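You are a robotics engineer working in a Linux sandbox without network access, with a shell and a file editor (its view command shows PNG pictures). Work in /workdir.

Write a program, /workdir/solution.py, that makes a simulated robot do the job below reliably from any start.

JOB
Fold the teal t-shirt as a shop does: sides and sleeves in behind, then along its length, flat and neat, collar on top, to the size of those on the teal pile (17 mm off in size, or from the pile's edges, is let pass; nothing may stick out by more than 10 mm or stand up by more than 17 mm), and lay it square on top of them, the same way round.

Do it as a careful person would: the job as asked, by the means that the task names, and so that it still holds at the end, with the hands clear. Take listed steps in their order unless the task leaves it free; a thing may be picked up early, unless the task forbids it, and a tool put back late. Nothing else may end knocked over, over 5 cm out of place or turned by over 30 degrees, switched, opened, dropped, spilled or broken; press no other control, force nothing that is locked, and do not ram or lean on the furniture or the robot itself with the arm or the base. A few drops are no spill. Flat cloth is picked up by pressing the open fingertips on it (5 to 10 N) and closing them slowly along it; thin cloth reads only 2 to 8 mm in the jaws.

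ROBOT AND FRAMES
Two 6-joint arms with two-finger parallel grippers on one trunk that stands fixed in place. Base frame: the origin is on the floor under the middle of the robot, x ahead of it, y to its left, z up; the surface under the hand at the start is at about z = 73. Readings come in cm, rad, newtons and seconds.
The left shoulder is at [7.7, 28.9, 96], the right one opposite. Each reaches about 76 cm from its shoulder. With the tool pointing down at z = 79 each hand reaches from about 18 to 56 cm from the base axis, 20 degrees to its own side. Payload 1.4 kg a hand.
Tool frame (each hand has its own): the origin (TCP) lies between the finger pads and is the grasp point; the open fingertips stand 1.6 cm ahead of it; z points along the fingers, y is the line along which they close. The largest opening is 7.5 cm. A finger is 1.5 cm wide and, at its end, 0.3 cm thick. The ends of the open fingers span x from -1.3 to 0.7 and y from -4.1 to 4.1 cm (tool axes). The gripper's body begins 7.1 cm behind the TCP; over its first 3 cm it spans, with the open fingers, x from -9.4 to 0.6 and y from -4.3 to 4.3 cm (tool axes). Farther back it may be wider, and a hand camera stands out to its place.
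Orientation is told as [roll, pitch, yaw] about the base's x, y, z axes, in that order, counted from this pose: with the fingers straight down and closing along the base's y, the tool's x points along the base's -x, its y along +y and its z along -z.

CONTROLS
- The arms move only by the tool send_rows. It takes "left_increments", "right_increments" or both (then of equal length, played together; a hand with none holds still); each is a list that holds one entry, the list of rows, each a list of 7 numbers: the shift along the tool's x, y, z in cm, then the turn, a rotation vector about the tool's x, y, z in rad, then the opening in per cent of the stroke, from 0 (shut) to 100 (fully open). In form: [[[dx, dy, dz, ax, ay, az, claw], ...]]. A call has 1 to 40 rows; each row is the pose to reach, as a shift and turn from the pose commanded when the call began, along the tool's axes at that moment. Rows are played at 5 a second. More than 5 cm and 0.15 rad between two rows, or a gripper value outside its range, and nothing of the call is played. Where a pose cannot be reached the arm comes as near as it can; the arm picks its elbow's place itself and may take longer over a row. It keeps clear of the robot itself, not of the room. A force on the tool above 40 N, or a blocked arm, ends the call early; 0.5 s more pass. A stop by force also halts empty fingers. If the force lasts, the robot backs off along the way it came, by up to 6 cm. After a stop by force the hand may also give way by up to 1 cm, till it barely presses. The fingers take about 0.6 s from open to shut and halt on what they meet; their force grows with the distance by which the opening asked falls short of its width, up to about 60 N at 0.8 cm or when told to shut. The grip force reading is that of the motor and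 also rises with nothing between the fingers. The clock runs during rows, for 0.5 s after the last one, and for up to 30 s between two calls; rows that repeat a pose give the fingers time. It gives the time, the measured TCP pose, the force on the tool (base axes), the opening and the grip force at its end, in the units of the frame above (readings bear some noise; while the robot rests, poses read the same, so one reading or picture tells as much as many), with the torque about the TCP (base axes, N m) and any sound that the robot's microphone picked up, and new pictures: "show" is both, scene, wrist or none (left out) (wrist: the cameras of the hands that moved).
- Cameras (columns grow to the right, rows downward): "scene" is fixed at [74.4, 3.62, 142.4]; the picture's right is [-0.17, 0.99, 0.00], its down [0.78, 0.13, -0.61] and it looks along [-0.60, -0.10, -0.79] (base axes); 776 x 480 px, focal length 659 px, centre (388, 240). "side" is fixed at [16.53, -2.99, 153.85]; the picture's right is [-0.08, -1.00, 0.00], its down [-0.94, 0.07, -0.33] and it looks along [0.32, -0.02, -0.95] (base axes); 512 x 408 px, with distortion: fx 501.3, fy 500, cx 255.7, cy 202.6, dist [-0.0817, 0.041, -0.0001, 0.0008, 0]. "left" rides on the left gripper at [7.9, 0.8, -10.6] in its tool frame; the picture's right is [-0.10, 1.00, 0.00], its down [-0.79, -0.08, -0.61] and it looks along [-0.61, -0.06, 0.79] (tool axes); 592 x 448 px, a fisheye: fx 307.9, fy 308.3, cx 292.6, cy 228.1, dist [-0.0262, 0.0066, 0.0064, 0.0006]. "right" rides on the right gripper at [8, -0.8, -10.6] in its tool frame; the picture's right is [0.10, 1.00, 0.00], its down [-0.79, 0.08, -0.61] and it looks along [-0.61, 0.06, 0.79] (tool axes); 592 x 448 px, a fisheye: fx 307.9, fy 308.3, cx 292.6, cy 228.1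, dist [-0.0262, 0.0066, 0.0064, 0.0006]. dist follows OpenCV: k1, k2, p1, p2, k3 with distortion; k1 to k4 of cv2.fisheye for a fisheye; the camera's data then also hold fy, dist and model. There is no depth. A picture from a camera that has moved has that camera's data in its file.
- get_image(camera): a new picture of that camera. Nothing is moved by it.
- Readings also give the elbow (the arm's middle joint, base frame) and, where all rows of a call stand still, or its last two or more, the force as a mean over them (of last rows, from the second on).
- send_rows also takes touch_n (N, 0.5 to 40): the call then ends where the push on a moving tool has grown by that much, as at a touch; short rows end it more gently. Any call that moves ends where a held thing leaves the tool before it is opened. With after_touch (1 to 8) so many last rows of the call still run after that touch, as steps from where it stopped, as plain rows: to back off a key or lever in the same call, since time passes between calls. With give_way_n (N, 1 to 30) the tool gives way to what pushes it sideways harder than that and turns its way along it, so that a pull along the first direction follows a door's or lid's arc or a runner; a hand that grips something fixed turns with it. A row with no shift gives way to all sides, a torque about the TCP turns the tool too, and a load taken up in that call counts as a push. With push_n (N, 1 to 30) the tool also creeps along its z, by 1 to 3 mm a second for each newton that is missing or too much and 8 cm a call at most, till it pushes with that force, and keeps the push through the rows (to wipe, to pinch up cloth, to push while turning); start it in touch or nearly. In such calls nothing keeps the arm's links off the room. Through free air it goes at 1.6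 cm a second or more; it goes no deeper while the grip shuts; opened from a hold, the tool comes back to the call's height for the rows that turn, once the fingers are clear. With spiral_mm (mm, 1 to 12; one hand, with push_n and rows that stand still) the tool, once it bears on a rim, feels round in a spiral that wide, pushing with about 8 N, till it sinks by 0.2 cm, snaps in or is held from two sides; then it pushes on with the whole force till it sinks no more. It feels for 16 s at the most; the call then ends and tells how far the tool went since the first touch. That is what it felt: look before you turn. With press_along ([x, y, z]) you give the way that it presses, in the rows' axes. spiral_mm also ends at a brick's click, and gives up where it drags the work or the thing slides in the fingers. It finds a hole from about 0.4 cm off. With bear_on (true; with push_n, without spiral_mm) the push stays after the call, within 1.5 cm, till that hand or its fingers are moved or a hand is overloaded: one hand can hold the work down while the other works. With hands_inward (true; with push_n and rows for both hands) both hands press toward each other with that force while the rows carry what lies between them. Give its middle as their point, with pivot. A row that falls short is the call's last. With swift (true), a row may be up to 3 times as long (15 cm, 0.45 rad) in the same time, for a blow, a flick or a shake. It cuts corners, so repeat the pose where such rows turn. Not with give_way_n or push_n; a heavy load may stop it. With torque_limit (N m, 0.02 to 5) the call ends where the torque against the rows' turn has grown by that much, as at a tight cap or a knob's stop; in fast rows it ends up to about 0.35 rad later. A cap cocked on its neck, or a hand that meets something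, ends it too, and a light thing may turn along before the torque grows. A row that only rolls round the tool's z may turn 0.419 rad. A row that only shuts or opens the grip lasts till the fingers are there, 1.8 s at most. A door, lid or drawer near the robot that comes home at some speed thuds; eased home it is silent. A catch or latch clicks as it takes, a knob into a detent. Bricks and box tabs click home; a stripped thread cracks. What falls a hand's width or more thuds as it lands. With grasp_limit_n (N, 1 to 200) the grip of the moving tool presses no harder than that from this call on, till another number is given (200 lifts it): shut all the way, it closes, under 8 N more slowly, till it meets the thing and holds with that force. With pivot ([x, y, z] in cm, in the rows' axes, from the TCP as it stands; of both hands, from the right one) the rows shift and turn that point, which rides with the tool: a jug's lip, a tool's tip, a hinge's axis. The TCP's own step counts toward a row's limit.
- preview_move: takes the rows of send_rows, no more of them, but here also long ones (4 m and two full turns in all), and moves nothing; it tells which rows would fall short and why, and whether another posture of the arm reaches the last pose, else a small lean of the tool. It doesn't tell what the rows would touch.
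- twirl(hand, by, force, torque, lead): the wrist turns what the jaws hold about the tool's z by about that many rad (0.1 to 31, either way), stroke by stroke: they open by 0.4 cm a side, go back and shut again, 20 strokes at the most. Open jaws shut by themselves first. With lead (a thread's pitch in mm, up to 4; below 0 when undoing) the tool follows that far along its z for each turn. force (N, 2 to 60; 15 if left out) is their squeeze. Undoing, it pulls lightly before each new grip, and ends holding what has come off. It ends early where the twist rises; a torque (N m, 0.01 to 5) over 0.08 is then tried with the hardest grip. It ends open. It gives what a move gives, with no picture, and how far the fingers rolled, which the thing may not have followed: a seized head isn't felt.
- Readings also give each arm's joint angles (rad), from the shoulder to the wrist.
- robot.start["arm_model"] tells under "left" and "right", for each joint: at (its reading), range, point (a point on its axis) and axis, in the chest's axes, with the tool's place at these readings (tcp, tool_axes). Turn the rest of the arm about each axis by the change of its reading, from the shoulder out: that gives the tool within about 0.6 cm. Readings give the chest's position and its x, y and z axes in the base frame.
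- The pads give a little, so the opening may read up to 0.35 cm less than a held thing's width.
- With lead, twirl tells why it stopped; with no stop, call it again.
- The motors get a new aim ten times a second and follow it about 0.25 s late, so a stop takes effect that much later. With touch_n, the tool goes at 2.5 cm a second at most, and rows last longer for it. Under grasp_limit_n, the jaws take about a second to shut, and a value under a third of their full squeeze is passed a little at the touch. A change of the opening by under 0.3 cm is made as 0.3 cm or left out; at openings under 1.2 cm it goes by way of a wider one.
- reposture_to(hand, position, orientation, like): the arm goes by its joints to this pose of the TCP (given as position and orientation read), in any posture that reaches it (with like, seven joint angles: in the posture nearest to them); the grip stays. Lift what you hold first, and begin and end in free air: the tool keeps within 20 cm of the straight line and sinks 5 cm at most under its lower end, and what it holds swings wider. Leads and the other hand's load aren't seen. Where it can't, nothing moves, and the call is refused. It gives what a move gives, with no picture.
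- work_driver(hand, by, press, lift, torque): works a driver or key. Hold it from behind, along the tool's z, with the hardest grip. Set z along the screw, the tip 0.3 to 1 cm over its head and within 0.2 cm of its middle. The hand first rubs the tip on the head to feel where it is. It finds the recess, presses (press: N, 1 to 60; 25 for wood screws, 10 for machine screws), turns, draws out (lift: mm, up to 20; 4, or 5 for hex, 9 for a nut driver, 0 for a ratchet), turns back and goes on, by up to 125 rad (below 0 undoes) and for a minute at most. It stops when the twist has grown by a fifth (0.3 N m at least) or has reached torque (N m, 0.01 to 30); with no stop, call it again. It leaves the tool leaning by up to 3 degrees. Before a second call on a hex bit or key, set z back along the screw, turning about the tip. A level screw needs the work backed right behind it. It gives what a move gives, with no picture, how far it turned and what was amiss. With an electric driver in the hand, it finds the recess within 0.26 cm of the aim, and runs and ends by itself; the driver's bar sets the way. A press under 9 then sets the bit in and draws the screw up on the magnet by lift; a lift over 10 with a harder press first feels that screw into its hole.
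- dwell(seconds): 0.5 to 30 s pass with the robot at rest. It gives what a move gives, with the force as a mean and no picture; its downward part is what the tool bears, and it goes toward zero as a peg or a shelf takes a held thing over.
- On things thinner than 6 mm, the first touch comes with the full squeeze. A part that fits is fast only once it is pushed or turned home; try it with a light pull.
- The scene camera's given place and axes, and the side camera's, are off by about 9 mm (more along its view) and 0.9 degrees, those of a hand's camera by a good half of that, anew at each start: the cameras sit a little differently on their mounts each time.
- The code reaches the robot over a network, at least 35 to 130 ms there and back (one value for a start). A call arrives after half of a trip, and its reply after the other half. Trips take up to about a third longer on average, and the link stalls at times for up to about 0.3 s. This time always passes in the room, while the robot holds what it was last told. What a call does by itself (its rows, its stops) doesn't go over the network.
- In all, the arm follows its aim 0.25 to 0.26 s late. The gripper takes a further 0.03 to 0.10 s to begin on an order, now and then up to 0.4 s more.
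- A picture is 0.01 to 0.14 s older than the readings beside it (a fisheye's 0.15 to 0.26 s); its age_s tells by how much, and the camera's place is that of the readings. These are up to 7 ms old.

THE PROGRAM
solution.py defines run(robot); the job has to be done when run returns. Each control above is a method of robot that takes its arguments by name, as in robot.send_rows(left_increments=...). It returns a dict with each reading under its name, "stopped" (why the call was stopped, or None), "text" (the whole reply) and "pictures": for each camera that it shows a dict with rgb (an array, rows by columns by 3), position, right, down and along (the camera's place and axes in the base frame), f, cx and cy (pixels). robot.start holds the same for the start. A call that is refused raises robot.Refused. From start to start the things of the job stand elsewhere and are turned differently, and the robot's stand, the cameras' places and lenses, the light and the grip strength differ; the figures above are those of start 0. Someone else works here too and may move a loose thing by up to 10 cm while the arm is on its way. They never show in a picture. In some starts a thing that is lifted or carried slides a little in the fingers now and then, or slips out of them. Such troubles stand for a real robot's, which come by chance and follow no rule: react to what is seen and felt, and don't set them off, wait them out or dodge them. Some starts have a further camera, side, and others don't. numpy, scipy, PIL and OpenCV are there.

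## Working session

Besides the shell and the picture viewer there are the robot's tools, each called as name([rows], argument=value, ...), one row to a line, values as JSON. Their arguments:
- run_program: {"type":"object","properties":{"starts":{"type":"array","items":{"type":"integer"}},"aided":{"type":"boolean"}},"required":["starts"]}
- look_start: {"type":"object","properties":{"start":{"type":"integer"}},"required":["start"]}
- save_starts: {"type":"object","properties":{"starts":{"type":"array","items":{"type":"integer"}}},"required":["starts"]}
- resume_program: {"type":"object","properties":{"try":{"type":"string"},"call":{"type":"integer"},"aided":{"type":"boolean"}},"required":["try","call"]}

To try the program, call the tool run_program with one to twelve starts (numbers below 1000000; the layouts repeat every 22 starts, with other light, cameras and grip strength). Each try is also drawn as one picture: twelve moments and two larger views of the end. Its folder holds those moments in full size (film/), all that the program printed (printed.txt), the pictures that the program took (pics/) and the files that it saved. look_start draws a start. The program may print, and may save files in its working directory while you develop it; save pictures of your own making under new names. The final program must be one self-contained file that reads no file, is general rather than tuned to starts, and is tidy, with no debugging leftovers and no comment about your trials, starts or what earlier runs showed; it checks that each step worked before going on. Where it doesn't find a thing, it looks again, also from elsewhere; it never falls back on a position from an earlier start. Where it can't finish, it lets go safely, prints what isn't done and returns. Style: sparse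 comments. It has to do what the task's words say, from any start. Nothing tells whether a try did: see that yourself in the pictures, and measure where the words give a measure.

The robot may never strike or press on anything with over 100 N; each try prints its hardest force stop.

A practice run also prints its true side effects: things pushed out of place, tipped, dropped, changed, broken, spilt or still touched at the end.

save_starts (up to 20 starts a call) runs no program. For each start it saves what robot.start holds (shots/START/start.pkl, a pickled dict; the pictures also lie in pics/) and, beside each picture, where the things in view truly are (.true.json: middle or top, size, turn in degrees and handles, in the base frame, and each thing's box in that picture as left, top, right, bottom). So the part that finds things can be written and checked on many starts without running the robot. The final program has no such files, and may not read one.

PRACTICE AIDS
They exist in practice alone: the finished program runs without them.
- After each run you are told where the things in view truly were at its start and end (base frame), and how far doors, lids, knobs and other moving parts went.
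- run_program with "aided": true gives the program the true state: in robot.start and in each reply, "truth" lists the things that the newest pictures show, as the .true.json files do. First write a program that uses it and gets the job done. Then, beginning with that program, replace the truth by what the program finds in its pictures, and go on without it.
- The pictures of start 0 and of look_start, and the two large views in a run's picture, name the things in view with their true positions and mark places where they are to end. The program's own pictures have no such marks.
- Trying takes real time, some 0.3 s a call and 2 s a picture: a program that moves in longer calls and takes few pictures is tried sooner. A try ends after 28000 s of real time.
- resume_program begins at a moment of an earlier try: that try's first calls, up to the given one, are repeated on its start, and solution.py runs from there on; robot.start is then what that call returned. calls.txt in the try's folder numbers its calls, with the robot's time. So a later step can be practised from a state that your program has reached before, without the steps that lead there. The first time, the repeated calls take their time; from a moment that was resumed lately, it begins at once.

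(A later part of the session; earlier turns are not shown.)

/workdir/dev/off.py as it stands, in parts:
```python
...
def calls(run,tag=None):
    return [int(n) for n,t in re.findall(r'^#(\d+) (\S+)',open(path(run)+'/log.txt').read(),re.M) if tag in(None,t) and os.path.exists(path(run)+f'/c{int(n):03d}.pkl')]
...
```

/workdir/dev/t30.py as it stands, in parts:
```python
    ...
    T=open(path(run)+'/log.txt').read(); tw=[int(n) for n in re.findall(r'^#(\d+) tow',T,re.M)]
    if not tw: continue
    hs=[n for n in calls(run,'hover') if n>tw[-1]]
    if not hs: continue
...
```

```bash
cd /workdir && cat src/c_job.py
```

```text
WORK = Frame((27.4, 0, TABLE), 0.)
NEAREST, SHOULDER_REACH = 28.6, 61.
SLEEVE_WIDTH, HEM_WIDTH = 8.9, 8.55
DETOUR = np.array([(41., -10., TABLE), (50., -3., TABLE)])
OVERVIEW = (-6, 0, 20)
GRIP, SLACK, BITE = 8, 0.7, 4.
TOW_LEAD, TOW_SWING, TOW_HEIGHT, TOW_ROLL = np.array([-0.7, 1.05]), rad(-1), 6., 18
TOLERANCE, SQUARE = 1.7, 1.3


class Job:
    def __init__(self, robot):
        self.hands = Hands(robot)
        self.pile = self.home_errors = self.overview_errors = self.pile_errors = None
        self.views = []
        self.drags = self.tugs = 0
        self.towed = False

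    def go_home(self):
        ways = {}
        for h in HANDS:
            arm = self.hands[h]
            if self.home_errors:
                arm.errors = self.home_errors[h]
            tip = arm.goal.tip
            ways[h] = [Step(tip + 4 * UP - 3 * arm.outward(tip))] * int(tip[2] < TABLE + 15)
            ways[h].append(Step(np.array([35, SIGN[h] * 22, TABLE + 26]), tool(0, (-rad(4), 0)), 0.))
        return self.hands.go(ways, 4.5, 0.14, rest=2, look=True, grasp_limit_n=200)

    def find_pile(self):
        arm = self.hands['left']
        for x, y in ((30, 42), (40, 32), (30, 54), (44, 52), (26, 32)):
            tip = np.array([x, y, TABLE + 26])
            R = arm.leaning(tip, lambda t: tool(0, -rad(t) * arm.outward(tip)), 3)
            view, = self.hands.go({'left': [Step(tip, R, 0.)]}, 4.5, rest=2, look=True)
            frame = find_print(view, Frame((45, 45, TABLE + PILE_HEIGHT), 0.), 40, 60)
            if frame:
                Print(frame).fit([view], (8, 4, 2))
                self.pile = frame
                return
        raise Impasse('the teal pile was not found')

    def find_shirt(self, stages=STAGES):
        """The shirt as both hands see it from home; the first fit also finds the errors of their readings."""
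        self.views = self.go_home()
        shirt = find_shirt(self.views, self.pile, stages)
        if not shirt:
            raise Setback('the shirt was not found')
        first = self.home_errors is None
        shirt.fit(self.views, (40, 30, 15, 8, 4, 3), (0.4, 3.) if first else (0.2, 0.7))
        if misfit(shirt, self.views, self.pile) > 40:
            raise Setback('the shirt does not lie flat and neat')
        if first:
            for view in self.views:
                view.arm.adopt(view)
                view.moved = np.zeros(6)
            self.home_errors = {h: self.hands[h].errors for h in HANDS}
        return shirt

    def aim(self, shirt, views):
        """Refine the outline and the hands' poses by close views."""
        shirt.fit(self.views + views, (30, 15, 8, 4, 3), (0.3, 1.2))
        if min(view.agreement for view in views) < 0.5:
            raise Setback('the shirt is not where it was')
        for view in views:
            view.arm.adopt(view)

    def drag(self, shirt):
        """Pull the flat shirt toward the work place by whichever edge leads."""
        S = shirt.frame
        low = {v: max(5, (28.2 - S(0, v)[0]) / S.u[0]) for v in (-13.5, 13.5)}
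        edges = {'collar': (0, (35, 17), (35, -17), (5, 5)), 'hem': (180, (3, 12), (3, -12), (10, 10)),
                 'right': (-90, (low[-13.5], -13.5), (30, -19), (35, 12)),
                 'left': (90, (30, 19), (low[13.5], 13.5), (12, 35))}
        moves = {name: pulls(np.subtract(spots, (MIDDLE, 0)), (way - 40, way + 40), GYRATION)
                 for name, (way, *spots, _) in edges.items()}
        plans = []
        for names in [(n,) for n in edges] + [(a, b) for a in ('collar', 'hem', 'right') for b in ('right', 'left')
                                              if a != b]:
            A = np.hstack([moves[n] for n in names])
            x, left_over = nnls(np.vstack([A, np.full(A.shape[1], 0.06)]), np.r_[S.twist_to(WORK), 0])
            twist = A[:, :4] @ x[:4]
            if np.linalg.norm(twist) > 0.5:
                plans.append((left_over + 0.7 * len(names), names[0], twist))
        _, name, twist = min(plans, key=lambda plan: plan[0])
        twist = twist + SLACK * unit(twist)
        T, spots, rolls = S.slid(twist), dict(zip(HANDS, edges[name][1:3])), dict(zip(HANDS, edges[name][3]))
        count = int(max(np.linalg.norm(S(*spot) - T(*spot)) for spot in spots.values()) / 1.3) + 2
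        above, slide = {}, {}
        for h, spot in spots.items():
            arm = self.hands[h]
            R0, R1 = (arm.leaning(p, lambda t: tool(0, [0, SIGN[h] * rad(rolls[h]), 0] - rad(t) * arm.outward(p)))
                      for p in (S(*spot), T(*spot)))
            z = clearance(R0, 0.6) + 0.2
            above[h] = [Step(np.array([32, SIGN[h] * 12, TABLE + 12]), R0, 0.6)] * (rolls[h] > 30)
            above[h] += [Step(S(*spot, 7), R0, 0.6), Step(S(*spot, z + 1.8))]
            slide[h] = [Step(S(*spot, z + dz), R0, 0.6) for dz in (1.2, 0.6, 0)]
            taut = 0.3 * unit(T(*spot) - T(*spots[OTHER[h]]))
            for k in np.arange(count + 1) / count:
                R = blend(R0, R1, k)
                slide[h].append(Step(S.slid(k * twist)(*spot, clearance(R, 0.6) + 0.2) + k * taut, R, 0.6, 3))
        self.hands.go(above, 4)
        self.hands.play(slide)

    def pinch(self, spots, gap, push, depth=0.):
        """Press the open fingertips on the cloth, close them along it and lift a little.

        spots gives for each hand the middle of the jaws, the direction into the cloth and the hand's posture.
        Returns how much higher than expected each hand has met the cloth.
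        """
        def at(h, opening, inward, z=0.):
            middle, into, R = spots[h]
            return middle + inward * gap / 2 * into + (clearance(R, opening) + depth + z) * UP

        self.hands.go({h: [Step(at(h, gap, 0, 1.2), spots[h][2]), Step(at(h, gap, 0)), Step(push=push)]
                       for h in spots}, 0.6, grasp_limit_n=GRIP)
        higher = {h: max(0., self.hands[h].pose()[0][2] - self.hands[h].goal.tip[2]) for h in spots}
        ks = np.linspace(0, 1, int(gap / 0.5) + 1)[1:]
        self.hands.play({h: [Step(at(h, gap * (1 - k), 0, higher[h] / 2), spots[h][2], gap * (1 - k), push)
                             for k in ks] for h in spots}, burst=3, grasp_limit_n=GRIP)
        self.hands.go({h: [Step(at(h, 0, 0.6, 0.6 + higher[h])), Step(at(h, 0, 1, 1.2 + higher[h]))]
                       for h in spots}, 1.5, holding=spots)
        return higher

    def fold_side(self, shirt, own):
        """One hand takes the cuff, the other the corner of the hem, and both lay the side over the back."""
        other, g, gap = OTHER[own], SIGN[own], 4.5
        nominal = {own: np.array([32.3, g * 24.7]), other: np.array([3., g * 16.65])}

        def jaws(h):
            return shirt.frame(*nominal[h] + shirt.near(*nominal[h]) + [0, g * (0.7 - gap / 2)])

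        S = shirt.frame
        R = {own: self.hands[own].leaning(jaws(own), lambda t: S.tool(-t, g), 18),
             other: self.hands[other].leaning(jaws(other), lambda t: S.tool(0, g, -8 * g) @ mat([0, -rad(t), 0]),
                                              0, 15, 1)}
        self.aim(shirt, self.hands.go({
            own: [Step(jaws(own) + 6 * UP, R[own], gap), Step(jaws(own) + 2.7 * UP)],
            other: [Step(S(5, -g * 6, 14), S.tool(0, -g * 20), gap),
                    Step(jaws(other) - 3 * g * S.v + 5 * UP, S.tool(0, -g * 15)),
                    Step(jaws(other) + 2.7 * UP, R[other])]}, 4, rest=2, look=True))
        S = shirt.frame
        higher = self.pinch({h: (jaws(h), -g * S.v, R[h]) for h in HANDS}, gap, 7)
        paths = {}
        for h, (u, v) in nominal.items():
            width = SLEEVE_WIDTH if h == own else HEM_WIDTH
            if shirt.stage == 'half':
                width += np.clip(0.8 * (width - shirt.edge(u + 4, 1)), -0.5, 1. if h == own else 0.3)
            begin = g * S.local(self.hands[h].goal.tip)[1]
            end = 2 * width - (g * v + 0.7 - gap) + (2.1 if h == own else 1.3)
            radius = (begin - end) / 2
            if h == own:
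                R1 = self.hands[h].leaning(S(u, g * end, 2), lambda t: S.tool(
                    -min(t, 36), g * max(0, t - 36) + g * min(t, 36) * 0.3, -g * 12), 0, 66, 2.5)
                height, land, turned = 0.55 * radius, 1.8 if shirt.stage == 'flat' else 2.3, 2.6
            else:
                R1, height, land, turned = S.tool(0, -g * 45), 2.5, 1.8, 1.3
            paths[h] = [Step(S(u, g * (end + radius * (1 + np.cos(a))),
                               higher[h] + 1.3 + (land - 1.3) * a / np.pi + height * np.sin(a)),
                             blend(R[h], R1, a / turned), 0.) for a in np.pi * np.arange(1, 17) / 16]
        try:
            self.hands.play(paths, holding=HANDS)
        except Setback:
            lost = min(range(16), key=lambda i: np.linalg.norm(paths[own][i].tip - self.hands[own].goal.tip))
            self.hands.play({h: path[lost::-1] for h, path in paths.items()})
            raise
        self.hands.go({h: [Step(gap=1.6), Step(), Step(path[-1].tip - 2.5 * g * S.v + 0.8 * UP),
                           Step(path[-1].tip - 3 * g * S.v + 3 * UP - 2 * (h == own) * S.u)]
                       for h, path in paths.items()}, 1.5)

    def slide(self, A, B, via=(), turn=0., push=5, depth=0.6):
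        """The left hand presses its open fingers on the cloth at the frame A and takes it to B.

        Cloth that slides turns without wrinkling, so the turn is spread over the way.
        """
        arm, gap = self.hands['left'], 7.4
        way = [A.o, *via, B.o]
        way[-1] = B.o + SLACK * unit(B.o - way[-2])
        length = np.linalg.norm(np.diff(way, axis=0), axis=1).sum()
        points = [A.o, *curve(way, int(length / 1.3) + 2)]
        frames = [Frame(point, A.yaw + min(1, k) * (B.yaw - A.yaw) + rad(turn))
                  for point, k in zip(points, np.linspace(0, 1.15, len(points)))]

        def posture(F, lean):
            return F.tool(-lean * F.u @ arm.outward(F.o))

        needed = {i: arm.least(frames[i].o, lambda t: posture(frames[i], t), 0, 36, 2)
                  for i in range(len(frames) - 1, -1, -3)}
        postures = [posture(F, max(lean - 1.5 * abs(i - j) for j, lean in needed.items()))
                    for i, F in enumerate(frames)]
        path = [Step(F(0, 0, depth + clearance(R, gap)), R, gap, push) for F, R in zip(frames, postures)]
        tip, R = path[0][:2]
        self.hands.go({'left': [Step(tip + 10 * UP, R, gap), Step(tip + 4 * UP)],
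                       'right': [Step(np.array([30, -36, TABLE + 22]))]}, 4)
        self.hands.play({'left': arm.line([Step(tip), path[0]], 0.8) + path[1:] + path[-1:]})
        self.hands.go({'left': [arm.back(7)]}, 2)

    def draw_near(self, shirt):
        """Pull the strip toward the robot till its shoulders are in easy reach."""
        S = shirt.axis(0, 42)
        way = S(42.5, 0)[0] - SHOULDER_REACH
        A = S.at(NEAREST + way - S.o[0], 0)
        aside = np.clip(S(42.5, 0)[1] - A.o[1], -way / 2, way / 2)
        self.slide(A, Frame(A.o + [-way, aside, 0], A.yaw - aside / 30), push=4, depth=0.3)

    def fold_length(self, shirt):
        """Lift the shoulders, draw the strip away from the robot and lay the collar down beyond the hem."""
        gap, first, last, top = 4.6, 45, 130, 16.5
        S = shirt.axis(0, 42)

        def across(h, turn):
            return np.sin(rad(turn)) * S.u + SIGN[h] * np.cos(rad(turn)) * S.v

        def posture(h, turn, lean, tilt, back=0.):
            tipped = mat(-rad(back) * S.v) @ mat(rad(tilt) * np.cross(UP, across(h, turn)))
            return tipped @ S.tool(0, 0, -SIGN[h] * turn) @ mat([0, -rad(lean), 0])

        def jaws(h):
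            corner = np.array([42.5, SIGN[h] * HALF_WIDTH])
            return shirt.frame(*corner + shirt.near(*corner)) - (gap / 2 - 0.8) * across(h, first)

        lean = {h: self.hands[h].least(jaws(h), lambda t: posture(h, first, t, 5), 33, 36) for h in HANDS}
        R = {h: posture(h, first, lean[h], 5) for h in HANDS}
        above = {h: jaws(h) - 2 * self.hands[h].outward(jaws(h)) + 6.5 * UP for h in HANDS}
        self.aim(shirt, self.hands.go({h: [Step(above[h] - 4 * S.u + 4 * UP, R[h], gap), Step(above[h])]
                                       for h in HANDS}, 4, rest=2, look=True))
        self.hands.go({h: [Step(jaws(h) + 3.5 * UP)] for h in HANDS})
        self.pinch({h: (jaws(h), -across(h, first), R[h]) for h in HANDS}, gap, 7, 0.2)

        S = shirt.axis(0, 42)
        grips = {h: S.local(self.hands[h].goal.tip) for h in HANDS}
        begin, uneven = (grips['left'][0] + grips['right'][0]) / 2, (grips['left'][0] - grips['right'][0]) / 2
        hem = 32.5 - S.o[0]
        end, crease, far = hem - 2, hem + 19.5, hem + 35.8

        def path(h, uneven):
            """The hand that holds more cloth keeps that much ahead along the strip, so that it hangs straight."""
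            v, ahead = grips[h][1], SIGN[h] * uneven
            wide = v + 0.6 * SIGN[h]
            keys = [(begin, 1.8, v, 0, first, lean[h], 5, 0), ((begin + far) / 2, 6, v, 35, first + 15, 32, 0, 24),
                    (far, 11, wide, 55, 80, 35, 0, 44), (far - 2.5, top - 1, wide, 70, 90, 32, 0, 44),
                    (crease, top, wide, 90, 90, 30, 0, 12),
                    ((crease + end) / 2 - 1, 11.7, wide, 130, (90 + last) / 2, 30, 0, 3),
                    (end, 2.4, wide, 180, last, 34, 0, 8)]
            return [Step(S(u + ahead * np.cos(rad(slope)), v, z + ahead * np.sin(rad(slope))), posture(h, *angles), 0.)
                    for u, z, v, slope, *angles in curve(keys, 28)]

        views = self.hands.play({h: path(h, uneven)[:16] + path(h, uneven)[15:16] for h in HANDS},
                                look=True, holding=HANDS)
        shirt.frame = Frame(shirt.frame.o + (hem - shirt.end(S, 0)) * S.u, shirt.frame.yaw)
        shirt.used = (shirt.mix @ shirt.nominal)[:, 0] < 15
        shirt.fit(views, (40, 25, 12, 6, 3), (0.3, 1.2))
        off = np.zeros(3)
        if min(view.agreement for view in views) > 0.5:
            lower = shirt.axis(0, 15)
            off = np.clip(lower(shirt.end(lower, 0), 0) - S(hem, 0), -3.5, 3.5)
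        self.hands.play({h: [step._replace(tip=step.tip + min(1, i / 6) * off)
                             for i, step in enumerate(path(h, uneven - 0.2 * off @ S.v)[16:], 1)] for h in HANDS},
                        holding=HANDS)
        ends = {h: self.hands[h].goal.tip - 4 * across(h, last) for h in HANDS}
        self.hands.go({h: [Step(gap=1.8), Step(), Step(ends[h] + 0.3 * UP),
                           Step(ends[h] + SIGN[h] * S.v + 1.5 * S.u + 4 * UP)] for h in HANDS}, 1.2)

    def hover(self, P, spots):
        """What the left hand sees when it points at spots of a frame, each from its distance."""
        arm, views = self.hands['left'], []
        for u, v, distance in spots:
            for lean in range(-12, 60, 3):
                R = P.tool(-lean)
                tip = P(u, v) - distance * R[:, 2]
                if arm.reaches(tip, R, 1.5):
                    break
            views += self.hands.go({'left': [Step(tip, R, 0.)]}, 4, 0.14, rest=4, look=True, grasp_limit_n=200)
        return views

    def survey(self):
        """Measure the pile, and the left hand's errors over it."""
        arm = self.hands['left']
        views = self.hover(self.pile, (OVERVIEW, (-5, -8, 13), (-3, 5, 5)))
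        frame = find_print(views[0], self.pile, 13, 45)
        dots = frame and Print(frame).fit(views, (12, 8, 4, 2), (0.3, 2.))
        if not dots or min(view.agreement for view in views) < 0.3:
            raise Setback('the pile is not where it was')
        arm.adopt(views[0])
        self.overview_errors = arm.errors
        arm.adopt(views[-1])
        self.pile, self.pile_errors = dots.frame, arm.errors
        self.hands.go({'left': [arm.back(8)]}, 4)

    def beside(self):
        """Where the folded shirt waits for the tow: off the pile's far right corner, within reach."""
        places = [self.pile.at(u, -27.3, -PILE_HEIGHT, rad(-25)) for u in range(10, 2, -1)]
        return next((B for B in places if self.hands['left'].reaches(B.o, B.tool(-30), 2)), places[-1])

    def bring_beside(self, packet):
        """Slide the folded shirt to its place beside the pile; on the way it is turned round."""
        A, B = packet.middle(), self.beside()
        A = Frame(A.o, B.yaw + (A.yaw - B.yaw + 1.5 * np.pi) % (2 * np.pi) - 1.5 * np.pi)
        via, turn = (DETOUR, 35) if abs(A.yaw - B.yaw) > 1 else ([B(-4, -3)], 0)
        self.slide(A.at(-1.5, 0), B.at(-1.5, 0), via, turn, 4.5)
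        self.towed = False
        self.survey()

    def look_beside(self):
        """The folded shirt, if the left hand sees it clearly on the table beside the pile."""
        arm = self.hands['left']
        for _ in range(2):
            arm.errors = self.pile_errors
            views = self.hover(self.beside(), (OVERVIEW, (-7, 6, 8)))
            packet = find_shirt(views, self.pile, ['packet'])
            if packet and packet.fit(views, (30, 15, 8, 4, 3), (0.3, 1.)) and views[0].agreement > 0.5:
                arm.adopt(views[-1])
                return packet

    def scoop(self, pin, side, lean):
        """One finger pins the folded shirt at the frame pin while the other heaps its edge up from one side."""
        def step(opening, z=0.1, push=0.):
            tilt = np.arcsin(0.5 / max(opening, 2.))
            R = pin.rolled(-lean, side * np.degrees(tilt))
            return Step(pin(0, side * opening / 2 * np.cos(tilt), clearance(R, opening) + z), R, opening, push)

        gap = BITE + 1
        self.hands.go({'left': [step(gap, 8), step(gap, 4)]}, 4, 0.14)
        self.hands.go({'left': [step(gap, 1.2), step(gap), step(gap, push=6)]}, 0.7, grasp_limit_n=GRIP)
        path = [step(opening, push=6) for opening in np.linspace(gap, 1.4, 9)[1:]]
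        self.hands.play({'left': path + path[-1:] + [step(1., push=6)._replace(gap=0.)] * 3}, burst=6,
                        grasp_limit_n=GRIP)
        self.hands.go({'left': [step(1., 1.7)._replace(gap=0.)]}, 1., holding=['left'])

    def corner(self, packet, side):
        """Where to pin an end of the crease, at which both halves join, with the jaws along the diagonal."""
        return Frame(packet.frame(*packet.corners[side]), packet.middle().yaw + side * np.pi / 4).at(0, -side * BITE)

    def draw(self, pin, side, keys):
        """Take a corner along keys: u, v and z on the pile, and the hand's turn and roll in degrees."""
        arm, P = self.hands['left'], self.pile

        def step(u, v, z, turn, roll, lean):
            return Step(P(u, v, z), P.at(0, 0, 0, rad(side * 45 + turn)).rolled(-lean, side * roll), 0.)

        lean = max(arm.least(P(*key[:3]), lambda t: step(*key, t).R, -6, 36, 3) for key in keys)
        self.scoop(pin, side, lean)
        arm.errors, self.towed = self.pile_errors, True
        count = 4 + int(0.75 * np.linalg.norm(np.diff(keys, axis=0)[:, :2], axis=1).sum())
        self.hands.play({'left': [step(*key, lean) for key in curve(keys, count)]}, holding=['left'])
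        # The jaws open away from the inner finger, which then strokes the heaped edge flat.
        tip = arm.goal.tip + 1.5 * unit(side * P.v - P.u)
        self.hands.go({'left': [Step(tip, gap=4.), Step(), Step(tip + 2.5 * side * P.v + 0.7 * UP),
                                Step(tip + 2.5 * side * P.v + 6 * UP)]}, 1.2)

    def tow(self, packet):
        """Draw the folded shirt onto the pile. It trails like a cart, so the way bulges till it ends square."""
        P, S, pin = self.pile, packet.middle(), self.corner(packet, 1)
        spot = S.local(pin(0, 0.5))
        u, v = spot + TOW_LEAD

        def keys(bulge):
            return [(*P.local(pin.o), 2.5 - PILE_HEIGHT, np.degrees(S.yaw - P.yaw), 14),
                    (7 + 0.7 * bulge, -9, TOW_HEIGHT - 2, -41, TOW_ROLL),
                    (5 + 0.7 * bulge, v - 6.7 + 0.7 * bulge, TOW_HEIGHT, -37, TOW_ROLL),
                    (0.3 * bulge, v - 2 + 0.7 * bulge, TOW_HEIGHT - 0.5, -22, TOW_ROLL),
                    (u + 3.5, v - 0.5 + 0.25 * bulge, 3.4, -8, TOW_ROLL / 3), (u, v, 1.7, 0, 0)]

        self.draw(pin, 1, min(map(keys, np.arange(-2, 4, 0.1)),
                              key=lambda way: abs(trail(curve(way, 60)[:, :2], S.yaw - P.yaw, spot) - TOW_SWING)))

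    def look_on_pile(self):
        """The outline of the shirt on the pile; its print shows that it lies face up and the right way round."""
        arm = self.hands['left']
        arm.errors = self.overview_errors
        view, = self.hover(self.pile, [OVERVIEW])
        arm.errors = self.pile_errors
        top = find_print(view, self.pile.at(0, 0, PACKET_HEIGHT), 14, 45)
        packet = top and Outline('packet', top.at(-CENTRE, 0, -PACKET_HEIGHT)).fit([view], (15, 8, 4, 3), (0.01, 0.03))
        if not packet or view.agreement < 0.5:
            raise Setback('the shirt does not lie flat on the pile')
        return packet

    def tug(self, packet):
        """Pull a shirt that lies off the pile's middle by the end of its crease that helps more, if one does."""
        P, S, plans = self.pile, packet.middle(), []
        want = np.r_[S.local(P.o), PACKET_GYRATION * (P.yaw - S.yaw)]
        for side in (1, -1):
            A = pulls([S.local(self.corner(packet, side).o)], (65 * side, 205 * side), PACKET_GYRATION)
            x, left_over = nnls(A, want)
            plans.append((left_over, side, A @ x))
        left_over, side, twist = min(plans, key=lambda plan: plan[0])
        if np.linalg.norm(want) < SQUARE or left_over > 0.7 * np.linalg.norm(want):
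            return False
        pin, T = self.corner(packet, side), S.at(*twist[:2], 0, twist[2] / PACKET_GYRATION)
        start, end = P.local(pin.o), P.local(T(*S.local(pin.o)))
        held, turns = P.local(pin(0, 0.5 * side)), np.degrees([S.yaw - P.yaw, T.yaw - P.yaw])
        move = end - start + SLACK * unit(end - start)
        self.tugs += 1
        self.draw(pin, side, [(*held, 2.5, turns[0], 14), (*held + move / 2, 3, turns.mean(), 7),
                              (*held + move, 1.7, turns[1], 0)])
        return True

    def pat(self, spots):
        arm, P, gap = self.hands['left'], self.pile, 5.5
        for u, v in spots:
            R = arm.leaning(P(u, v, 8), lambda t: P.tool(-t), -12, 36)
            tip = P(u, v, 1 + clearance(R, gap))
            self.hands.go({'left': [Step(tip + 6 * UP, R, gap)]}, 4, 0.14)
            self.hands.go({'left': [Step(tip), Step(push=2.), Step(push=2.), Step(tip + 6 * UP)]}, 1.2)

    def fold(self):
        """Take the next step of the folding; true once the folded shirt has been sent to the pile."""
        shirt = self.find_shirt()
        if shirt.stage == 'flat':
            off = shirt.frame.o - WORK.o
            if self.drags < 5 and (not -1.1 < off[0] < 2 or abs(off[1]) > 2 or abs(shirt.frame.yaw) > rad(3)):
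                self.drags += 1
                self.drag(shirt)
            else:
                self.fold_side(shirt, 'left')
        elif shirt.stage == 'half':
            self.fold_side(shirt, 'right')
        elif shirt.stage == 'strip' and shirt.frame(42.5, 0)[0] > SHOULDER_REACH + 1.8:
            self.draw_near(shirt)
        elif shirt.stage == 'strip':
            self.fold_length(shirt)
        else:
            self.find_pile()
            self.bring_beside(shirt)
            return True

    def stack(self):
        """Take the next step toward the top of the pile; true once the shirt has left the table."""
        packet = self.look_beside()
        if not packet and self.towed:
            return True
        if packet:
            A, B = packet.middle(), self.beside()
            clear = self.pile.local(packet.frame(*packet.corners.T))[:, 1].max() < -HALF_WIDTH - 2
            if clear and np.linalg.norm(A.o - B.o) < 4 and A.u @ B.u > np.cos(rad(20)):
                self.tow(packet)
                return True
        self.bring_beside(packet or self.find_shirt(['packet']))

    def square(self):
        return self.tugs > 2 or not self.tug(self.look_on_pile())

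    def check(self):
        packet = self.look_on_pile()
        corners = self.pile.local(packet.frame(*packet.corners.T))
        off = np.abs(np.r_[-corners.min(0), corners.max(0)] - [HALF_LENGTH, HALF_WIDTH] * 2).max()
        if off > TOLERANCE + 0.4:
            raise Impasse(f'the shirt lies on the pile, but an edge is {10 * off:.0f} mm off')
        return True

    def let_go(self):
        self.hands.go({h: [Step(gap=2.5), Step(), self.hands[h].back(5)] for h in HANDS}, 1.5)

    def persist(self, step, tries, task):
        """Repeat a step till it returns true; after a setback the hands let go first."""
        setbacks = []
        for _ in range(tries):
            try:
                if step():
                    return
            except Setback as setback:
                setbacks.append(setback)
                self.let_go()
                if len(setbacks) > 3:
                    break
        raise Impasse(f'the shirt is not {task}' + (f' ({setbacks[-1]})' if setbacks else ''))

    def do(self):
        self.find_pile()
        self.persist(self.fold, 14, 'folded')
        self.persist(self.stack, 6, 'on the pile')
        self.persist(self.square, 6, 'square on the pile')
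        self.pat([(-9.3, 4.7), (-9.3, -4.7), (0, 0)])
        self.persist(self.check, 2, 'flat on the pile')


def run(robot):
    job = Job(robot)
    try:
        job.do()
        print('The shirt is folded and lies on the pile.')
    except (Impasse, Setback) as trouble:
        print('Not done:', trouble)
    try:
        job.go_home()
    except Setback as trouble:
        print('The hands are not back home:', trouble)
```

```bash
cd /workdir && cat src/dbg.py src/x11.py mk.sh dev/sum.sh; bash dev/sum.sh 035; cat dev/t37.py
```

```text
# ---- development hooks ----
import os, sys, time, pickle, traceback, copy
np.set_printoptions(precision=2, suppress=True, linewidth=200)
START = int(os.getcwd().split('start')[-1].split('_')[0]) if 'start' in os.getcwd() else 0
DBG = dict(n=0, t0=time.time(), last=None, job=None, truth={})
def log(*a):
    with open('log.txt', 'a') as f: print(*a, file=f)
def _truth(name='teal t-shirt'): return DBG['truth'].get(name)
def _caller():
    f = sys._getframe(2)
    while f and f.f_code.co_name in ('send', 'play', 'go', '_send', '_fit', '<dictcomp>', '<listcomp>'): f = f.f_back
    return f.f_code.co_name
def _note(r):
    for t in sorted(r.get('truth') or [], key=lambda t: t['centre'][2]):
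        if t['name'] == 'teal t-shirt' or t['centre'][2] > 75.5: DBG['truth'][t['name']] = t
_send0 = Hands.send
def _send(self, paths, options):
    if options.get('show') and DBG.get('both'): options = dict(options, show='both')
    r = _send0(self, paths, options); DBG['n'] += 1; DBG['last'] = r; tag = _caller(); _note(r)
    log(f"#{DBG['n']} {tag} t={r['t']:.1f} real={time.time()-DBG['t0']:.0f} {r['stopped'] or ''}", ' '.join(l[:10] + l[55:] for l in r['text'].split('\n') if 'out of reach' in l))
    for h in paths:
        A = self[h]; p, R = A.pose()
        log('   ', h[0], p, 'err', p - A.goal.tip, np.degrees(vec(R @ A.goal.R.T)).round(1), 'F', r[h + '_contact_force'], 'w', r[h + '_width'], 'g', r[h + '_grip_force'])
    for t in r.get('truth') or []:
        if t['name'] == 'teal t-shirt' and r.get('pictures'): log('    T', t.get('own_corners'), t.get('neck'), 'top', t.get('top_z'))
    J = DBG['job']
    if r.get('pictures') and J:
        pickle.dump(dict(r=dict(r), arms={h: {**A.__dict__, 'goal': tuple(A.goal)} for h, A in self.arms.items()}, tag=tag, hands=list(paths),
                         home=J.home_errors, pile=J.pile and (J.pile.o, J.pile.yaw), pile_errors=getattr(J, 'pile_errors', None), overview=J.overview_errors, truth=DBG['truth']), open(f"c{DBG['n']:03d}.pkl", 'wb'))
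    return r
Hands.send = _send
_fit0 = Shape.fit
def _fit(self, views, *a):
    t0 = time.process_time(); _fit0(self, views, *a); F = self.frame
    log('  FIT', _caller(), getattr(self, 'stage', 'print'), F.o, np.degrees(F.yaw).round(1), f'cpu {time.process_time()-t0:.2f}')
    for v in views: log('      view', v.moved[:3], np.degrees(v.moved[3:]).round(1), 'agree', round(v.agreement, 2))
    if isinstance(self, Outline):
        log('      du', self.offset[:, 0].round(1)); log('      dv', self.offset[:, 1].round(1)); t = _truth()
        if t: log('      neck err', (self.neck() - t['neck'])[:2], 'corners', [F.local(np.array(c)).round(1).tolist() for c in t['own_corners']])
    else:
        t = _truth('folded teal t-shirt')
        if t: log('      pile true in fit', F.local(np.array(t['centre'])), round((t['yaw'] + 90 - np.degrees(F.yaw) + 180) % 360 - 180, 1))
    return self
Shape.fit = _fit
_misfit0 = misfit
def misfit(*a):
    m = _misfit0(*a); log('      misfit', m); return m
def rel():
    t, p = _truth(), _truth('folded teal t-shirt')
    if not (t and p): return
    Q = Frame((*p['centre'][:2], 77.2), rad(p['yaw'] + 90)); f = lambda x: ((np.array(x) - Q.o) @ np.c_[Q.u, Q.v, UP]).round(1).tolist()
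    log('REL centre', f(t['centre']), 'corners', f(t['corners']), 'neck', f(t['neck']), 'hem', f(t['own_corners'][:2]), 'top', round(t['top_z'] - 77.2, 1))
_rec0 = Job.let_go
def _rec(self):
    if sys.exc_info()[1]: log('SETBACK', repr(sys.exc_info()[1]))
    _rec0(self)
Job.let_go = _rec
_init0 = Job.__init__
def _init(self, robot): _init0(self, robot); DBG['job'] = self; _note(robot.start)
Job.__init__ = _init
def restore(robot, run, n):
    d = pickle.load(open(f'/workdir/runs/{run[:3]}_start{run[4:]}/c{int(n):03d}.pkl', 'rb')); J = Job.__new__(Job); H = J.hands = Hands.__new__(Hands); H.robot = robot; H.arms = {}
    for h in HANDS:
        A = H.arms[h] = Arm.__new__(Arm); A.__dict__.update(d['arms'][h]); A.goal = Step(*A.goal)
    J.home_errors, J.pile, J.pile_errors = d['home'], d['pile'] and Frame(*d['pile']), d['pile_errors']
    J.overview_errors = d.get('overview'); J.drags = J.tugs = 0; J.towed = False
    J.views = [View(d['r']['pictures'][h], H[h]) for h in d['hands']]; DBG.update(n=int(n), job=J, last=d['r'], truth=d['truth']); return J
_run0 = run
def run(robot):
    try: globals().get('experiment', _run0)(robot)
    except Exception: log(traceback.format_exc()); print('error')


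def note(J, packet, tag):
    P = J.pile; M = packet.middle(); C = P.local(packet.frame(*packet.corners.T))
    log('PLACED', tag, P.local(M.o), np.degrees(M.yaw - P.yaw).round(1), 'edges', np.r_[-C.min(0), C.max(0)] - [HALF_LENGTH, HALF_WIDTH] * 2); rel()
_look0 = Job.look_on_pile
def _look(self):
    try: packet = _look0(self)
    except Setback: rel(); raise
    note(self, packet, DBG.get('tag')); return packet
Job.look_on_pile = _look
_draw0 = Job.draw
def _draw(self, pin, side, keys):
    DBG['tag'] = 'tow' if len(keys) > 3 else 'tug'; log('TUG' if len(keys) == 3 else 'WAY', side, np.array(keys)[:, :2].round(1).tolist()); _draw0(self, pin, side, keys)
Job.draw = _draw
_tow0 = Job.tow
def _tow(self, packet):
    P = self.pile; S = packet.middle(); log('GRIP', P.local(S.o), np.degrees(S.yaw - P.yaw).round(1), 'w', [round(float(packet.edge(u, 1) + packet.edge(u, -1)), 1) for u in (23, 32, 42)]); _tow0(self, packet)
Job.tow = _tow
_pat0 = Job.pat
def _pat(self, spots):
    groups = [spots[:2], spots[2:]] if START % 2 else [spots[2:], spots[:2]]
    for i, g in enumerate(groups):
        _pat0(self, g); DBG['tag'] = 'pat-crease' if len(g) == 2 else 'pat-middle'
        if i == 0: self.look_on_pile()
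Job.pat = _pat
SQUARE = 0.9
def mock_patch(M):
    global rel
    rel = lambda: None
#!/bin/bash
cd /workdir/src; cat a_head.py b_vision.py c_job.py dbg.py "$@" > ../solution.py
#!/bin/bash
for d in $(ls -d /workdir/runs/$1_* | sort -t t -k3 -n); do echo "== $(basename $d) $(head -c 200 $d/printed.txt | tr '\n' ' ')"; grep -e '^GRIP' -e '^PLACED' -e '^TUG' -e '^REL' -e SETBACK -e Error -e '^NOTE' $d/log.txt | cut -c1-260 | sed -e 's/corners.*neck/neck/' -e 's/hem.*top/top/' | sed -z 's/\nREL/ |/g'; done
== 035_start2 Not done: the shirt lies on the pile, but an edge is 28 mm off 
GRIP [ 10.14 -28.96] -37.0 w [19.4, 20.9, 19.7]
PLACED tow [0.72 1.72] 11.9 edges [0.84 0.53 2.38 3.83] | centre [-0.2, 1.6, 1.1] neck [11.3, 5.8, -0.1] top 3.2
TUG -1 [[-5.5, -7.0], [-7.0, -7.3], [-8.6, -7.6]]
PLACED tug [-0.26  0.78] 6.3 edges [1.22 0.82 0.84 2.74] | centre [-1.6, 0.7, 1.2] neck [10.2, 3.2, 0.1] top 3.1
PLACED pat-middle [-0.15  1.38] 11.4 edges [1.12 0.6  1.26 2.8 ] | centre [-1.6, 0.7, 1.1] neck [10.2, 3.2, 0.1] top 3.1
PLACED pat-crease [-0.21  0.93] 6.2 edges [1.29 0.6  1.02 2.83] | centre [-1.6, 0.7, 1.1] neck [10.2, 3.2, 0.1] top 3.1
== 035_start20 Not done: the shirt lies on the pile, but an edge is 22 mm off 
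GRIP [ 11.19 -26.83] -26.7 w [19.1, 20.4, 20.9]
PLACED tow [-0.22  0.72] 5.5 edges [1.05 0.51 0.69 2.21] | centre [-1.9, 0.7, 1.3] neck [10.2, 1.9, 0.1] top 3.8
PLACED pat-middle [-0.07  0.68] 5.8 edges [0.93 0.53 0.91 2.17] | centre [-1.9, 0.7, 1.3] neck [10.2, 1.9, 0.1] top 3.8
PLACED pat-crease [-0.25  0.71] 5.4 edges [1.22 0.58 0.78 2.25] | centre [-2.0, 0.7, 1.2] neck [10.2, 1.9, 0.1] top 3.7
== 035_start45 Not done: the shirt is not folded (the shirt does not lie flat and neat) 
SETBACK Setback('the shirt does not lie flat and neat')
SETBACK Setback('the shirt does not lie flat and neat')
SETBACK Setback('the shirt does not lie flat and neat')
SETBACK Setback('the shirt does not lie flat and neat')
== 035_start72 Not done: the shirt lies on the pile, but an edge is 23 mm off 
GRIP [  7.55 -26.87] -37.6 w [17.5, 20.2, 18.8]
PLACED tow [-0.04  1.13] 6.0 edges [ 0.84 -0.62  1.49  1.93] | centre [-0.8, 1.3, 1.1] neck [10.8, 2.1, 0.1] top 3.2
PLACED pat-middle [0.03 1.55] 6.4 edges [ 0.76 -1.02  1.63  2.33] | centre [-0.8, 1.3, 1.1] neck [10.8, 2.1, 0.1] top 3.3
PLACED pat-crease [-0.03  1.62] 5.2 edges [ 0.78 -1.    1.49  2.28] | centre [-0.8, 1.3, 1.1] neck [10.8, 2.1, 0.1] top 3.2
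== 035_start73 Not done: the shirt lies on the pile, but an edge is 30 mm off 
GRIP [  6.58 -27.55] -33.5 w [19.0, 20.1, 19.7]
PLACED tow [0.4  1.83] 9.7 edges [0.88 0.14 1.92 3.67] | centre [-0.5, 1.7, 1.0] neck [11.5, 3.9, 0.0] top 3.0
TUG -1 [[-6.8, -6.7], [-8.0, -7.2], [-9.2, -7.6]]
PLACED tug [-0.73  1.05] 6.9 edges [1.91 0.22 0.58 3.02] | centre [-2.0, 0.7, 1.1] neck [10.1, 2.0, 0.1] top 3.1
PLACED pat-crease [-0.85  1.31] 7.3 edges [ 2.   -0.08  0.47  3.28] | centre [-2.0, 0.7, 1.1] neck [10.0, 2.0, 0.1] top 3.0
PLACED pat-middle [-0.87  0.98] 7.1 edges [1.93 0.25 0.44 2.97] | centre [-2.0, 0.7, 1.0] neck [10.0, 2.0, 0.1] top 3.0
== 035_start76 Not done: the shirt lies on the pile, but an edge is 21 mm off 
GRIP [ 11.36 -26.95] -34.9 w [18.4, 20.0, 19.9]
PLACED tow [0.34 1.17] 4.1 edges [ 0.67 -0.42  1.83  2.44] | centre [-0.0, 1.0, 1.3] neck [11.8, 2.0, -0.1] top 3.4
TUG -1 [[-6.6, -5.9], [-7.3, -6.5], [-7.9, -7.1]]
PLACED tug [0.23 0.28] 5.8 edges [0.61 0.75 1.72 2.06] | centre [-0.6, 0.2, 1.2] neck [11.2, 1.0, 0.1] top 3.3
PLACED pat-middle [0.52 0.4 ] 5.2 edges [0.38 0.64 2.02 2.13] | centre [-0.6, 0.2, 1.2] neck [11.3, 0.9, 0.1] top 3.3
PLACED pat-crease [0.42 0.37] 5.6 edges [0.53 0.64 2.   2.15] | centre [-0.6, 0.2, 1.2] neck [11.3, 1.0, 0.1] top 3.2
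== 035_start77 Not done: the shirt lies on the pile, but an edge is 44 mm off 
GRIP [  5.35 -28.92] -33.1 w [19.7, 21.8, 21.3]
PLACED tow [-0.02  1.22] 5.2 edges [0.99 0.26 1.47 3.55] | centre [0.3, 0.5, 1.1] neck [11.5, 1.0, -0.1] top 3.1
PLACED pat-crease [0.19 1.9 ] 8.8 edges [0.86 0.01 1.98 4.05] | centre [0.3, 0.5, 1.1] neck [11.6, 1.0, -0.1] top 3.1
PLACED pat-middle [0.16 1.89] 5.6 edges [ 0.9  -0.32  1.72  4.4 ] | centre [0.3, 0.5, 1.0] neck [11.6, 1.0, -0.1] top 3.1
== 035_start79 Not done: the shirt lies on the pile, but an edge is 40 mm off 
GRIP [  8.61 -27.91] -35.4 w [19.6, 20.8, 20.1]
PLACED tow [0.25 1.56] 8.8 edges [0.48 0.01 1.74 3.7 ] | centre [-0.1, 1.4, 1.0] neck [11.1, 4.0, 0.1] top 2.8
PLACED pat-crease [0.49 2.01] 9.1 edges [ 0.43 -0.41  2.05  4.35] | centre [-0.1, 1.4, 1.0] neck [11.1, 4.0, 0.1] top 2.8
PLACED pat-middle [0.44 1.78] 8.8 edges [ 0.47 -0.25  2.04  4.03] | centre [-0.1, 1.4, 1.0] neck [11.1, 4.0, 0.1] top 2.7
== 035_start100 Not done: the shirt lies on the pile, but an edge is 26 mm off 
GRIP [  6.07 -26.75] -31.6 w [19.0, 20.3, 20.1]
PLACED tow [-0.36  1.05] 1.8 edges [1.16 0.05 0.87 1.96] | centre [-2.0, 1.3, 1.1] neck [10.1, 3.0, 0.1] top 3.5
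PLACED pat-middle [-0.13  1.16] 1.9 edges [ 1.33 -0.    1.14  2.15] | centre [-2.0, 1.3, 1.1] neck [10.2, 2.9, 0.1] top 3.5
PLACED pat-crease [-0.25  1.64] 1.8 edges [ 1.37 -0.44  1.05  2.59] | centre [-2.0, 1.3, 1.1] neck [10.2, 2.9, 0.1] top 3.0
== 035_start124 Not done: the shirt lies on the pile, but an edge is 34 mm off 
SETBACK Setback('the shirt does not lie flat and neat')
GRIP [ 11.05 -25.76] -30.0 w [18.5, 19.3, 19.8]
PLACED tow [0.16 1.62] 5.2 edges [ 1.54 -0.98  1.5   3.1 ] | centre [-1.8, 1.6, 1.2] neck [10.6, 3.7, 0.1] top 3.3
PLACED pat-middle [0.01 1.77] 5.7 edges [ 1.67 -1.07  1.36  3.47] | centre [-1.8, 1.6, 1.1] neck [10.6, 3.7, 0.1] top 3.2
PLACED pat-crease [-0.23  1.56] 4.1 edges [ 1.68 -0.96  1.06  3.36] | centre [-1.8, 1.6, 1.1] neck [10.6, 3.7, 0.1] top 3.2
== 035_start126 The shirt is folded and lies on the pile. 
GRIP [ 10.48 -28.1 ] -33.5 w [19.0, 20.6, 19.1]
PLACED tow [0.4  1.38] 5.2 edges [ 1.05 -0.25  1.48  2.89] | centre [-1.3, 1.1, 1.2] neck [10.5, 2.9, 0.1] top 3.0
TUG -1 [[-8.7, -6.3], [-9.5, -6.7], [-10.4, -7.2]]
PLACED tug [-0.31  0.72] 4.0 edges [1.29 0.44 0.81 2.04] | centre [-1.9, 0.6, 1.1] neck [9.9, 1.8, 0.1] top 2.9
PLACED pat-middle [-0.21  0.62] 4.0 edges [1.16 0.53 0.86 1.92] | centre [-1.9, 0.6, 1.1] neck [9.9, 1.8, 0.1] top 2.9
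PLACED pat-crease [-0.29  0.8 ] 3.8 edges [1.23 0.34 0.83 2.08] | centre [-1.9, 0.6, 1.1] neck [9.9, 1.8, 0.1] top 2.9
== 035_start128 Not done: a pose was out of reach The hands are not back home: a pose was out of reach 
SETBACK Setback('a pose was out of reach')
exec(open('/workdir/dev/off.py').read())
ims=[]; idx=[int(x) for x in sys.argv[2].split(',')]
for run in sum((runs(r) for r in sys.argv[1].split(',')),[]):
    T=open(path(run)+'/log.txt').read(); tw=[int(n) for n in re.findall(r'^#(\d+) tow',T,re.M)]
    hs=[n for n in calls(run,'hover') if n>tw[-1]]
    for i in idx:
        if i>=len(hs): continue
        n=hs[i]; J=at(run,n); t=DBG['truth']['teal t-shirt']; Q=true_pile(); P=J.pile; v=J.views[0]
        top=find_print(v,P.at(0,0,PACKET_HEIGHT),14,45)
        if not top: print(run,n,'no print'); continue
        s=Outline('packet',top.at(-CENTRE,0,-PACKET_HEIGHT)).fit([v],(15,8,4,3),(0.01,0.03)); M=s.middle(); C=P.local(s.frame(*s.corners.T))
        c=Q.local(np.array(t['corners'])); cr=c[c[:,0]<0]; sh=c[c[:,0]>0]; yaw=np.degrees(np.arctan2(sh[:,1].mean()-cr[:,1].mean(),20.4))
        print(run,n,'ag %.2f'%v.agreement,'mid',P.local(M.o),'yaw %.1f'%np.degrees(M.yaw-P.yaw),'| true',(Q.local(np.array(t['centre']))+[1.7,0]),'vc %.1f yaw %.1f'%(c[:,1].mean(),yaw),'| L',C[1:4,1],'R',C[:-4:-1,1],'near',C[[1,0,-1],0],'neck %.1f'%P.local(s.neck())[0],'%.1f'%Q.local(np.array(t['neck']))[0])
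        im,f=ortho(v,P,(-16,16),(-14,14),1.,12); cv2.putText(im,run+f" #{n} {t['top_z']-77.2:.1f}",(4,14),0,0.5,(0,255,255),1)
        cv2.rectangle(im,f(11.45,9.45),f(-11.45,-9.45),(0,255,255),1); cv2.polylines(im,[np.array([f(*x) for x in C])],True,(255,0,255),1)
        for x in c: cv2.circle(im,f(*x),3,(0,0,255),-1)
        ims.append(im)
sheet(ims,4)
```

```bash
cd /workdir && sed -i "s/r'^#(\\\\d+) tow'/r'^#(\\\\d+) (?:tow|draw)'/" dev/t37.py && grep -n "tw=" dev/t37.py && python3 - <<'E'
s=open('/workdir/dev/t37.py').read()
s=s.replace("hs=[n for n in calls(run,'hover') if n>tw[-1]]","if not tw: continue\n    hs=[n for n in calls(run,'hover') if n>tw[0]]")
open('/workdir/dev/t37.py','w').write(s)
E
python3 dev/t37.py 035 0; ls runs/035_start2 | head -50; grep '^WAY' runs/035_*/log.txt
```

```text
4:    T=open(path(run)+'/log.txt').read(); tw=[int(n) for n in re.findall(r'^#(\d+) (?:tow|draw)',T,re.M)]
035_2 61 ag 0.79 mid [0.72 1.72] yaw 11.9 | true [1.53 1.6 ] vc 2.4 yaw 15.2 | L [ 9.09 11.72 13.28] R [-9.98 -8.76 -5.86] near [-12.29 -11.13  -7.38] neck 11.0 11.3
035_20 62 ag 0.96 mid [-0.22  0.72] yaw 5.5 | true [-0.19  0.65] vc 0.7 yaw 6.1 | L [ 9.07 10.98 11.66] R [-9.59 -9.96 -8.24] near [-12.5  -11.94 -11.1 ] neck 9.9 10.2
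035_72 71 ag 0.95 mid [-0.04  1.13] yaw 6.0 | true [0.92 1.35] vc 1.3 yaw 5.0 | L [ 8.44 11.38 11.14] R [-8.71 -8.83 -7.11] near [-11.99 -12.29 -11.4 ] neck 10.6 10.8
035_73 61 ag 0.74 mid [0.4  1.83] yaw 9.7 | true [1.21 1.74] vc 1.9 yaw 13.3 | L [ 9.31 11.98 13.12] R [-9.59 -8.36 -6.36] near [-12.33 -11.58  -8.79] neck 10.8 11.5
035_76 67 ag 0.89 mid [0.34 1.17] yaw 4.1 | true [1.65 1.  ] vc 1.4 yaw 5.4 | L [ 9.54 11.14 11.89] R [-8.57 -9.03 -7.95] near [-11.18 -12.12  -8.87] neck 11.1 11.8
035_77 63 ag 0.91 mid [-0.02  1.22] yaw 5.2 | true [2.01 0.52] vc 0.9 yaw 2.1 | L [ 9.77 12.01 13.  ] R [-9.23 -9.71 -8.75] near [-12.21 -12.44 -11.08] neck 10.7 11.5
035_79 61 ag 0.83 mid [0.25 1.56] yaw 8.8 | true [1.56 1.35] vc 1.7 yaw 9.1 | L [ 9.3  11.76 13.15] R [-9.46 -8.84 -7.23] near [-11.93 -11.6   -8.84] neck 10.5 11.1
035_100 61 ag 0.93 mid [-0.36  1.05] yaw 1.8 | true [-0.28  1.32] vc 1.3 yaw 4.1 | L [10.01 11.41 11.24] R [-8.41 -9.5  -8.37] near [-12.09 -12.61 -11.06] neck 10.3 10.1
035_124 67 ag 0.86 mid [0.16 1.62] yaw 5.2 | true [-0.08  1.62] vc 1.3 yaw 5.5 | L [ 9.78 11.08 12.55] R [-8.19 -8.47 -7.14] near [-12.99 -12.01 -10.66] neck 10.7 10.6
035_126 61 ag 0.92 mid [0.4  1.38] yaw 5.2 | true [0.4 1.1] vc 1.1 yaw 8.8 | L [ 9.81 11.54 12.34] R [-8.97 -9.2  -7.56] near [-12.5  -11.41 -10.91] neck 10.6 10.5
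c001.pkl
c002.pkl
c005.pkl
c006.pkl
c014.pkl
c015.pkl
c024.pkl
c028.pkl
c029.pkl
c036.pkl
c040.pkl
c041.pkl
c047.pkl
c048.pkl
c049.pkl
c051.pkl
c052.pkl
c061.pkl
c069.pkl
c072.pkl
c077.pkl
c078.pkl
calls.txt
film
film.png
log.txt
pics
printed.txt
solution.py
runs/035_start100/log.txt:WAY 1 [[1.9, -16.4], [9.3, -9.0], [7.3, 3.7], [1.0, 8.4], [-6.6, 8.4], [-10.1, 8.1]]
runs/035_start124/log.txt:WAY 1 [[6.3, -15.5], [8.6, -9.0], [6.6, 2.9], [0.7, 7.6], [-6.8, 8.0], [-10.3, 8.0]]
runs/035_start126/log.txt:WAY 1 [[6.5, -17.7], [8.9, -9.0], [6.9, 3.1], [0.8, 7.8], [-6.6, 8.0], [-10.1, 7.9]]
runs/035_start2/log.txt:WAY 1 [[6.9, -18.2], [8.8, -9.0], [6.8, 3.2], [0.8, 7.9], [-6.7, 8.2], [-10.2, 8.1]]
runs/035_start20/log.txt:WAY 1 [[6.7, -16.8], [7.8, -9.0], [5.8, 2.5], [0.4, 7.2], [-6.1, 8.1], [-9.6, 8.3]]
runs/035_start72/log.txt:WAY 1 [[4.2, -17.6], [9.7, -9.0], [7.7, 2.8], [1.2, 7.5], [-5.9, 7.2], [-9.4, 6.7]]
runs/035_start73/log.txt:WAY 1 [[2.9, -17.4], [9.3, -9.0], [7.3, 3.5], [1.0, 8.2], [-6.2, 8.2], [-9.7, 7.8]]
runs/035_start76/log.txt:WAY 1 [[7.9, -16.7], [8.5, -9.0], [6.5, 2.7], [0.7, 7.4], [-6.2, 7.9], [-9.7, 7.8]]
runs/035_start77/log.txt:WAY 1 [[2.0, -18.5], [9.0, -9.0], [7.0, 3.6], [0.9, 8.3], [-6.0, 8.5], [-9.5, 8.3]]
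runs/035_start79/log.txt:WAY 1 [[5.1, -17.1], [9.0, -9.0], [7.0, 3.4], [0.9, 8.1], [-6.7, 8.3], [-10.2, 8.1]]
```

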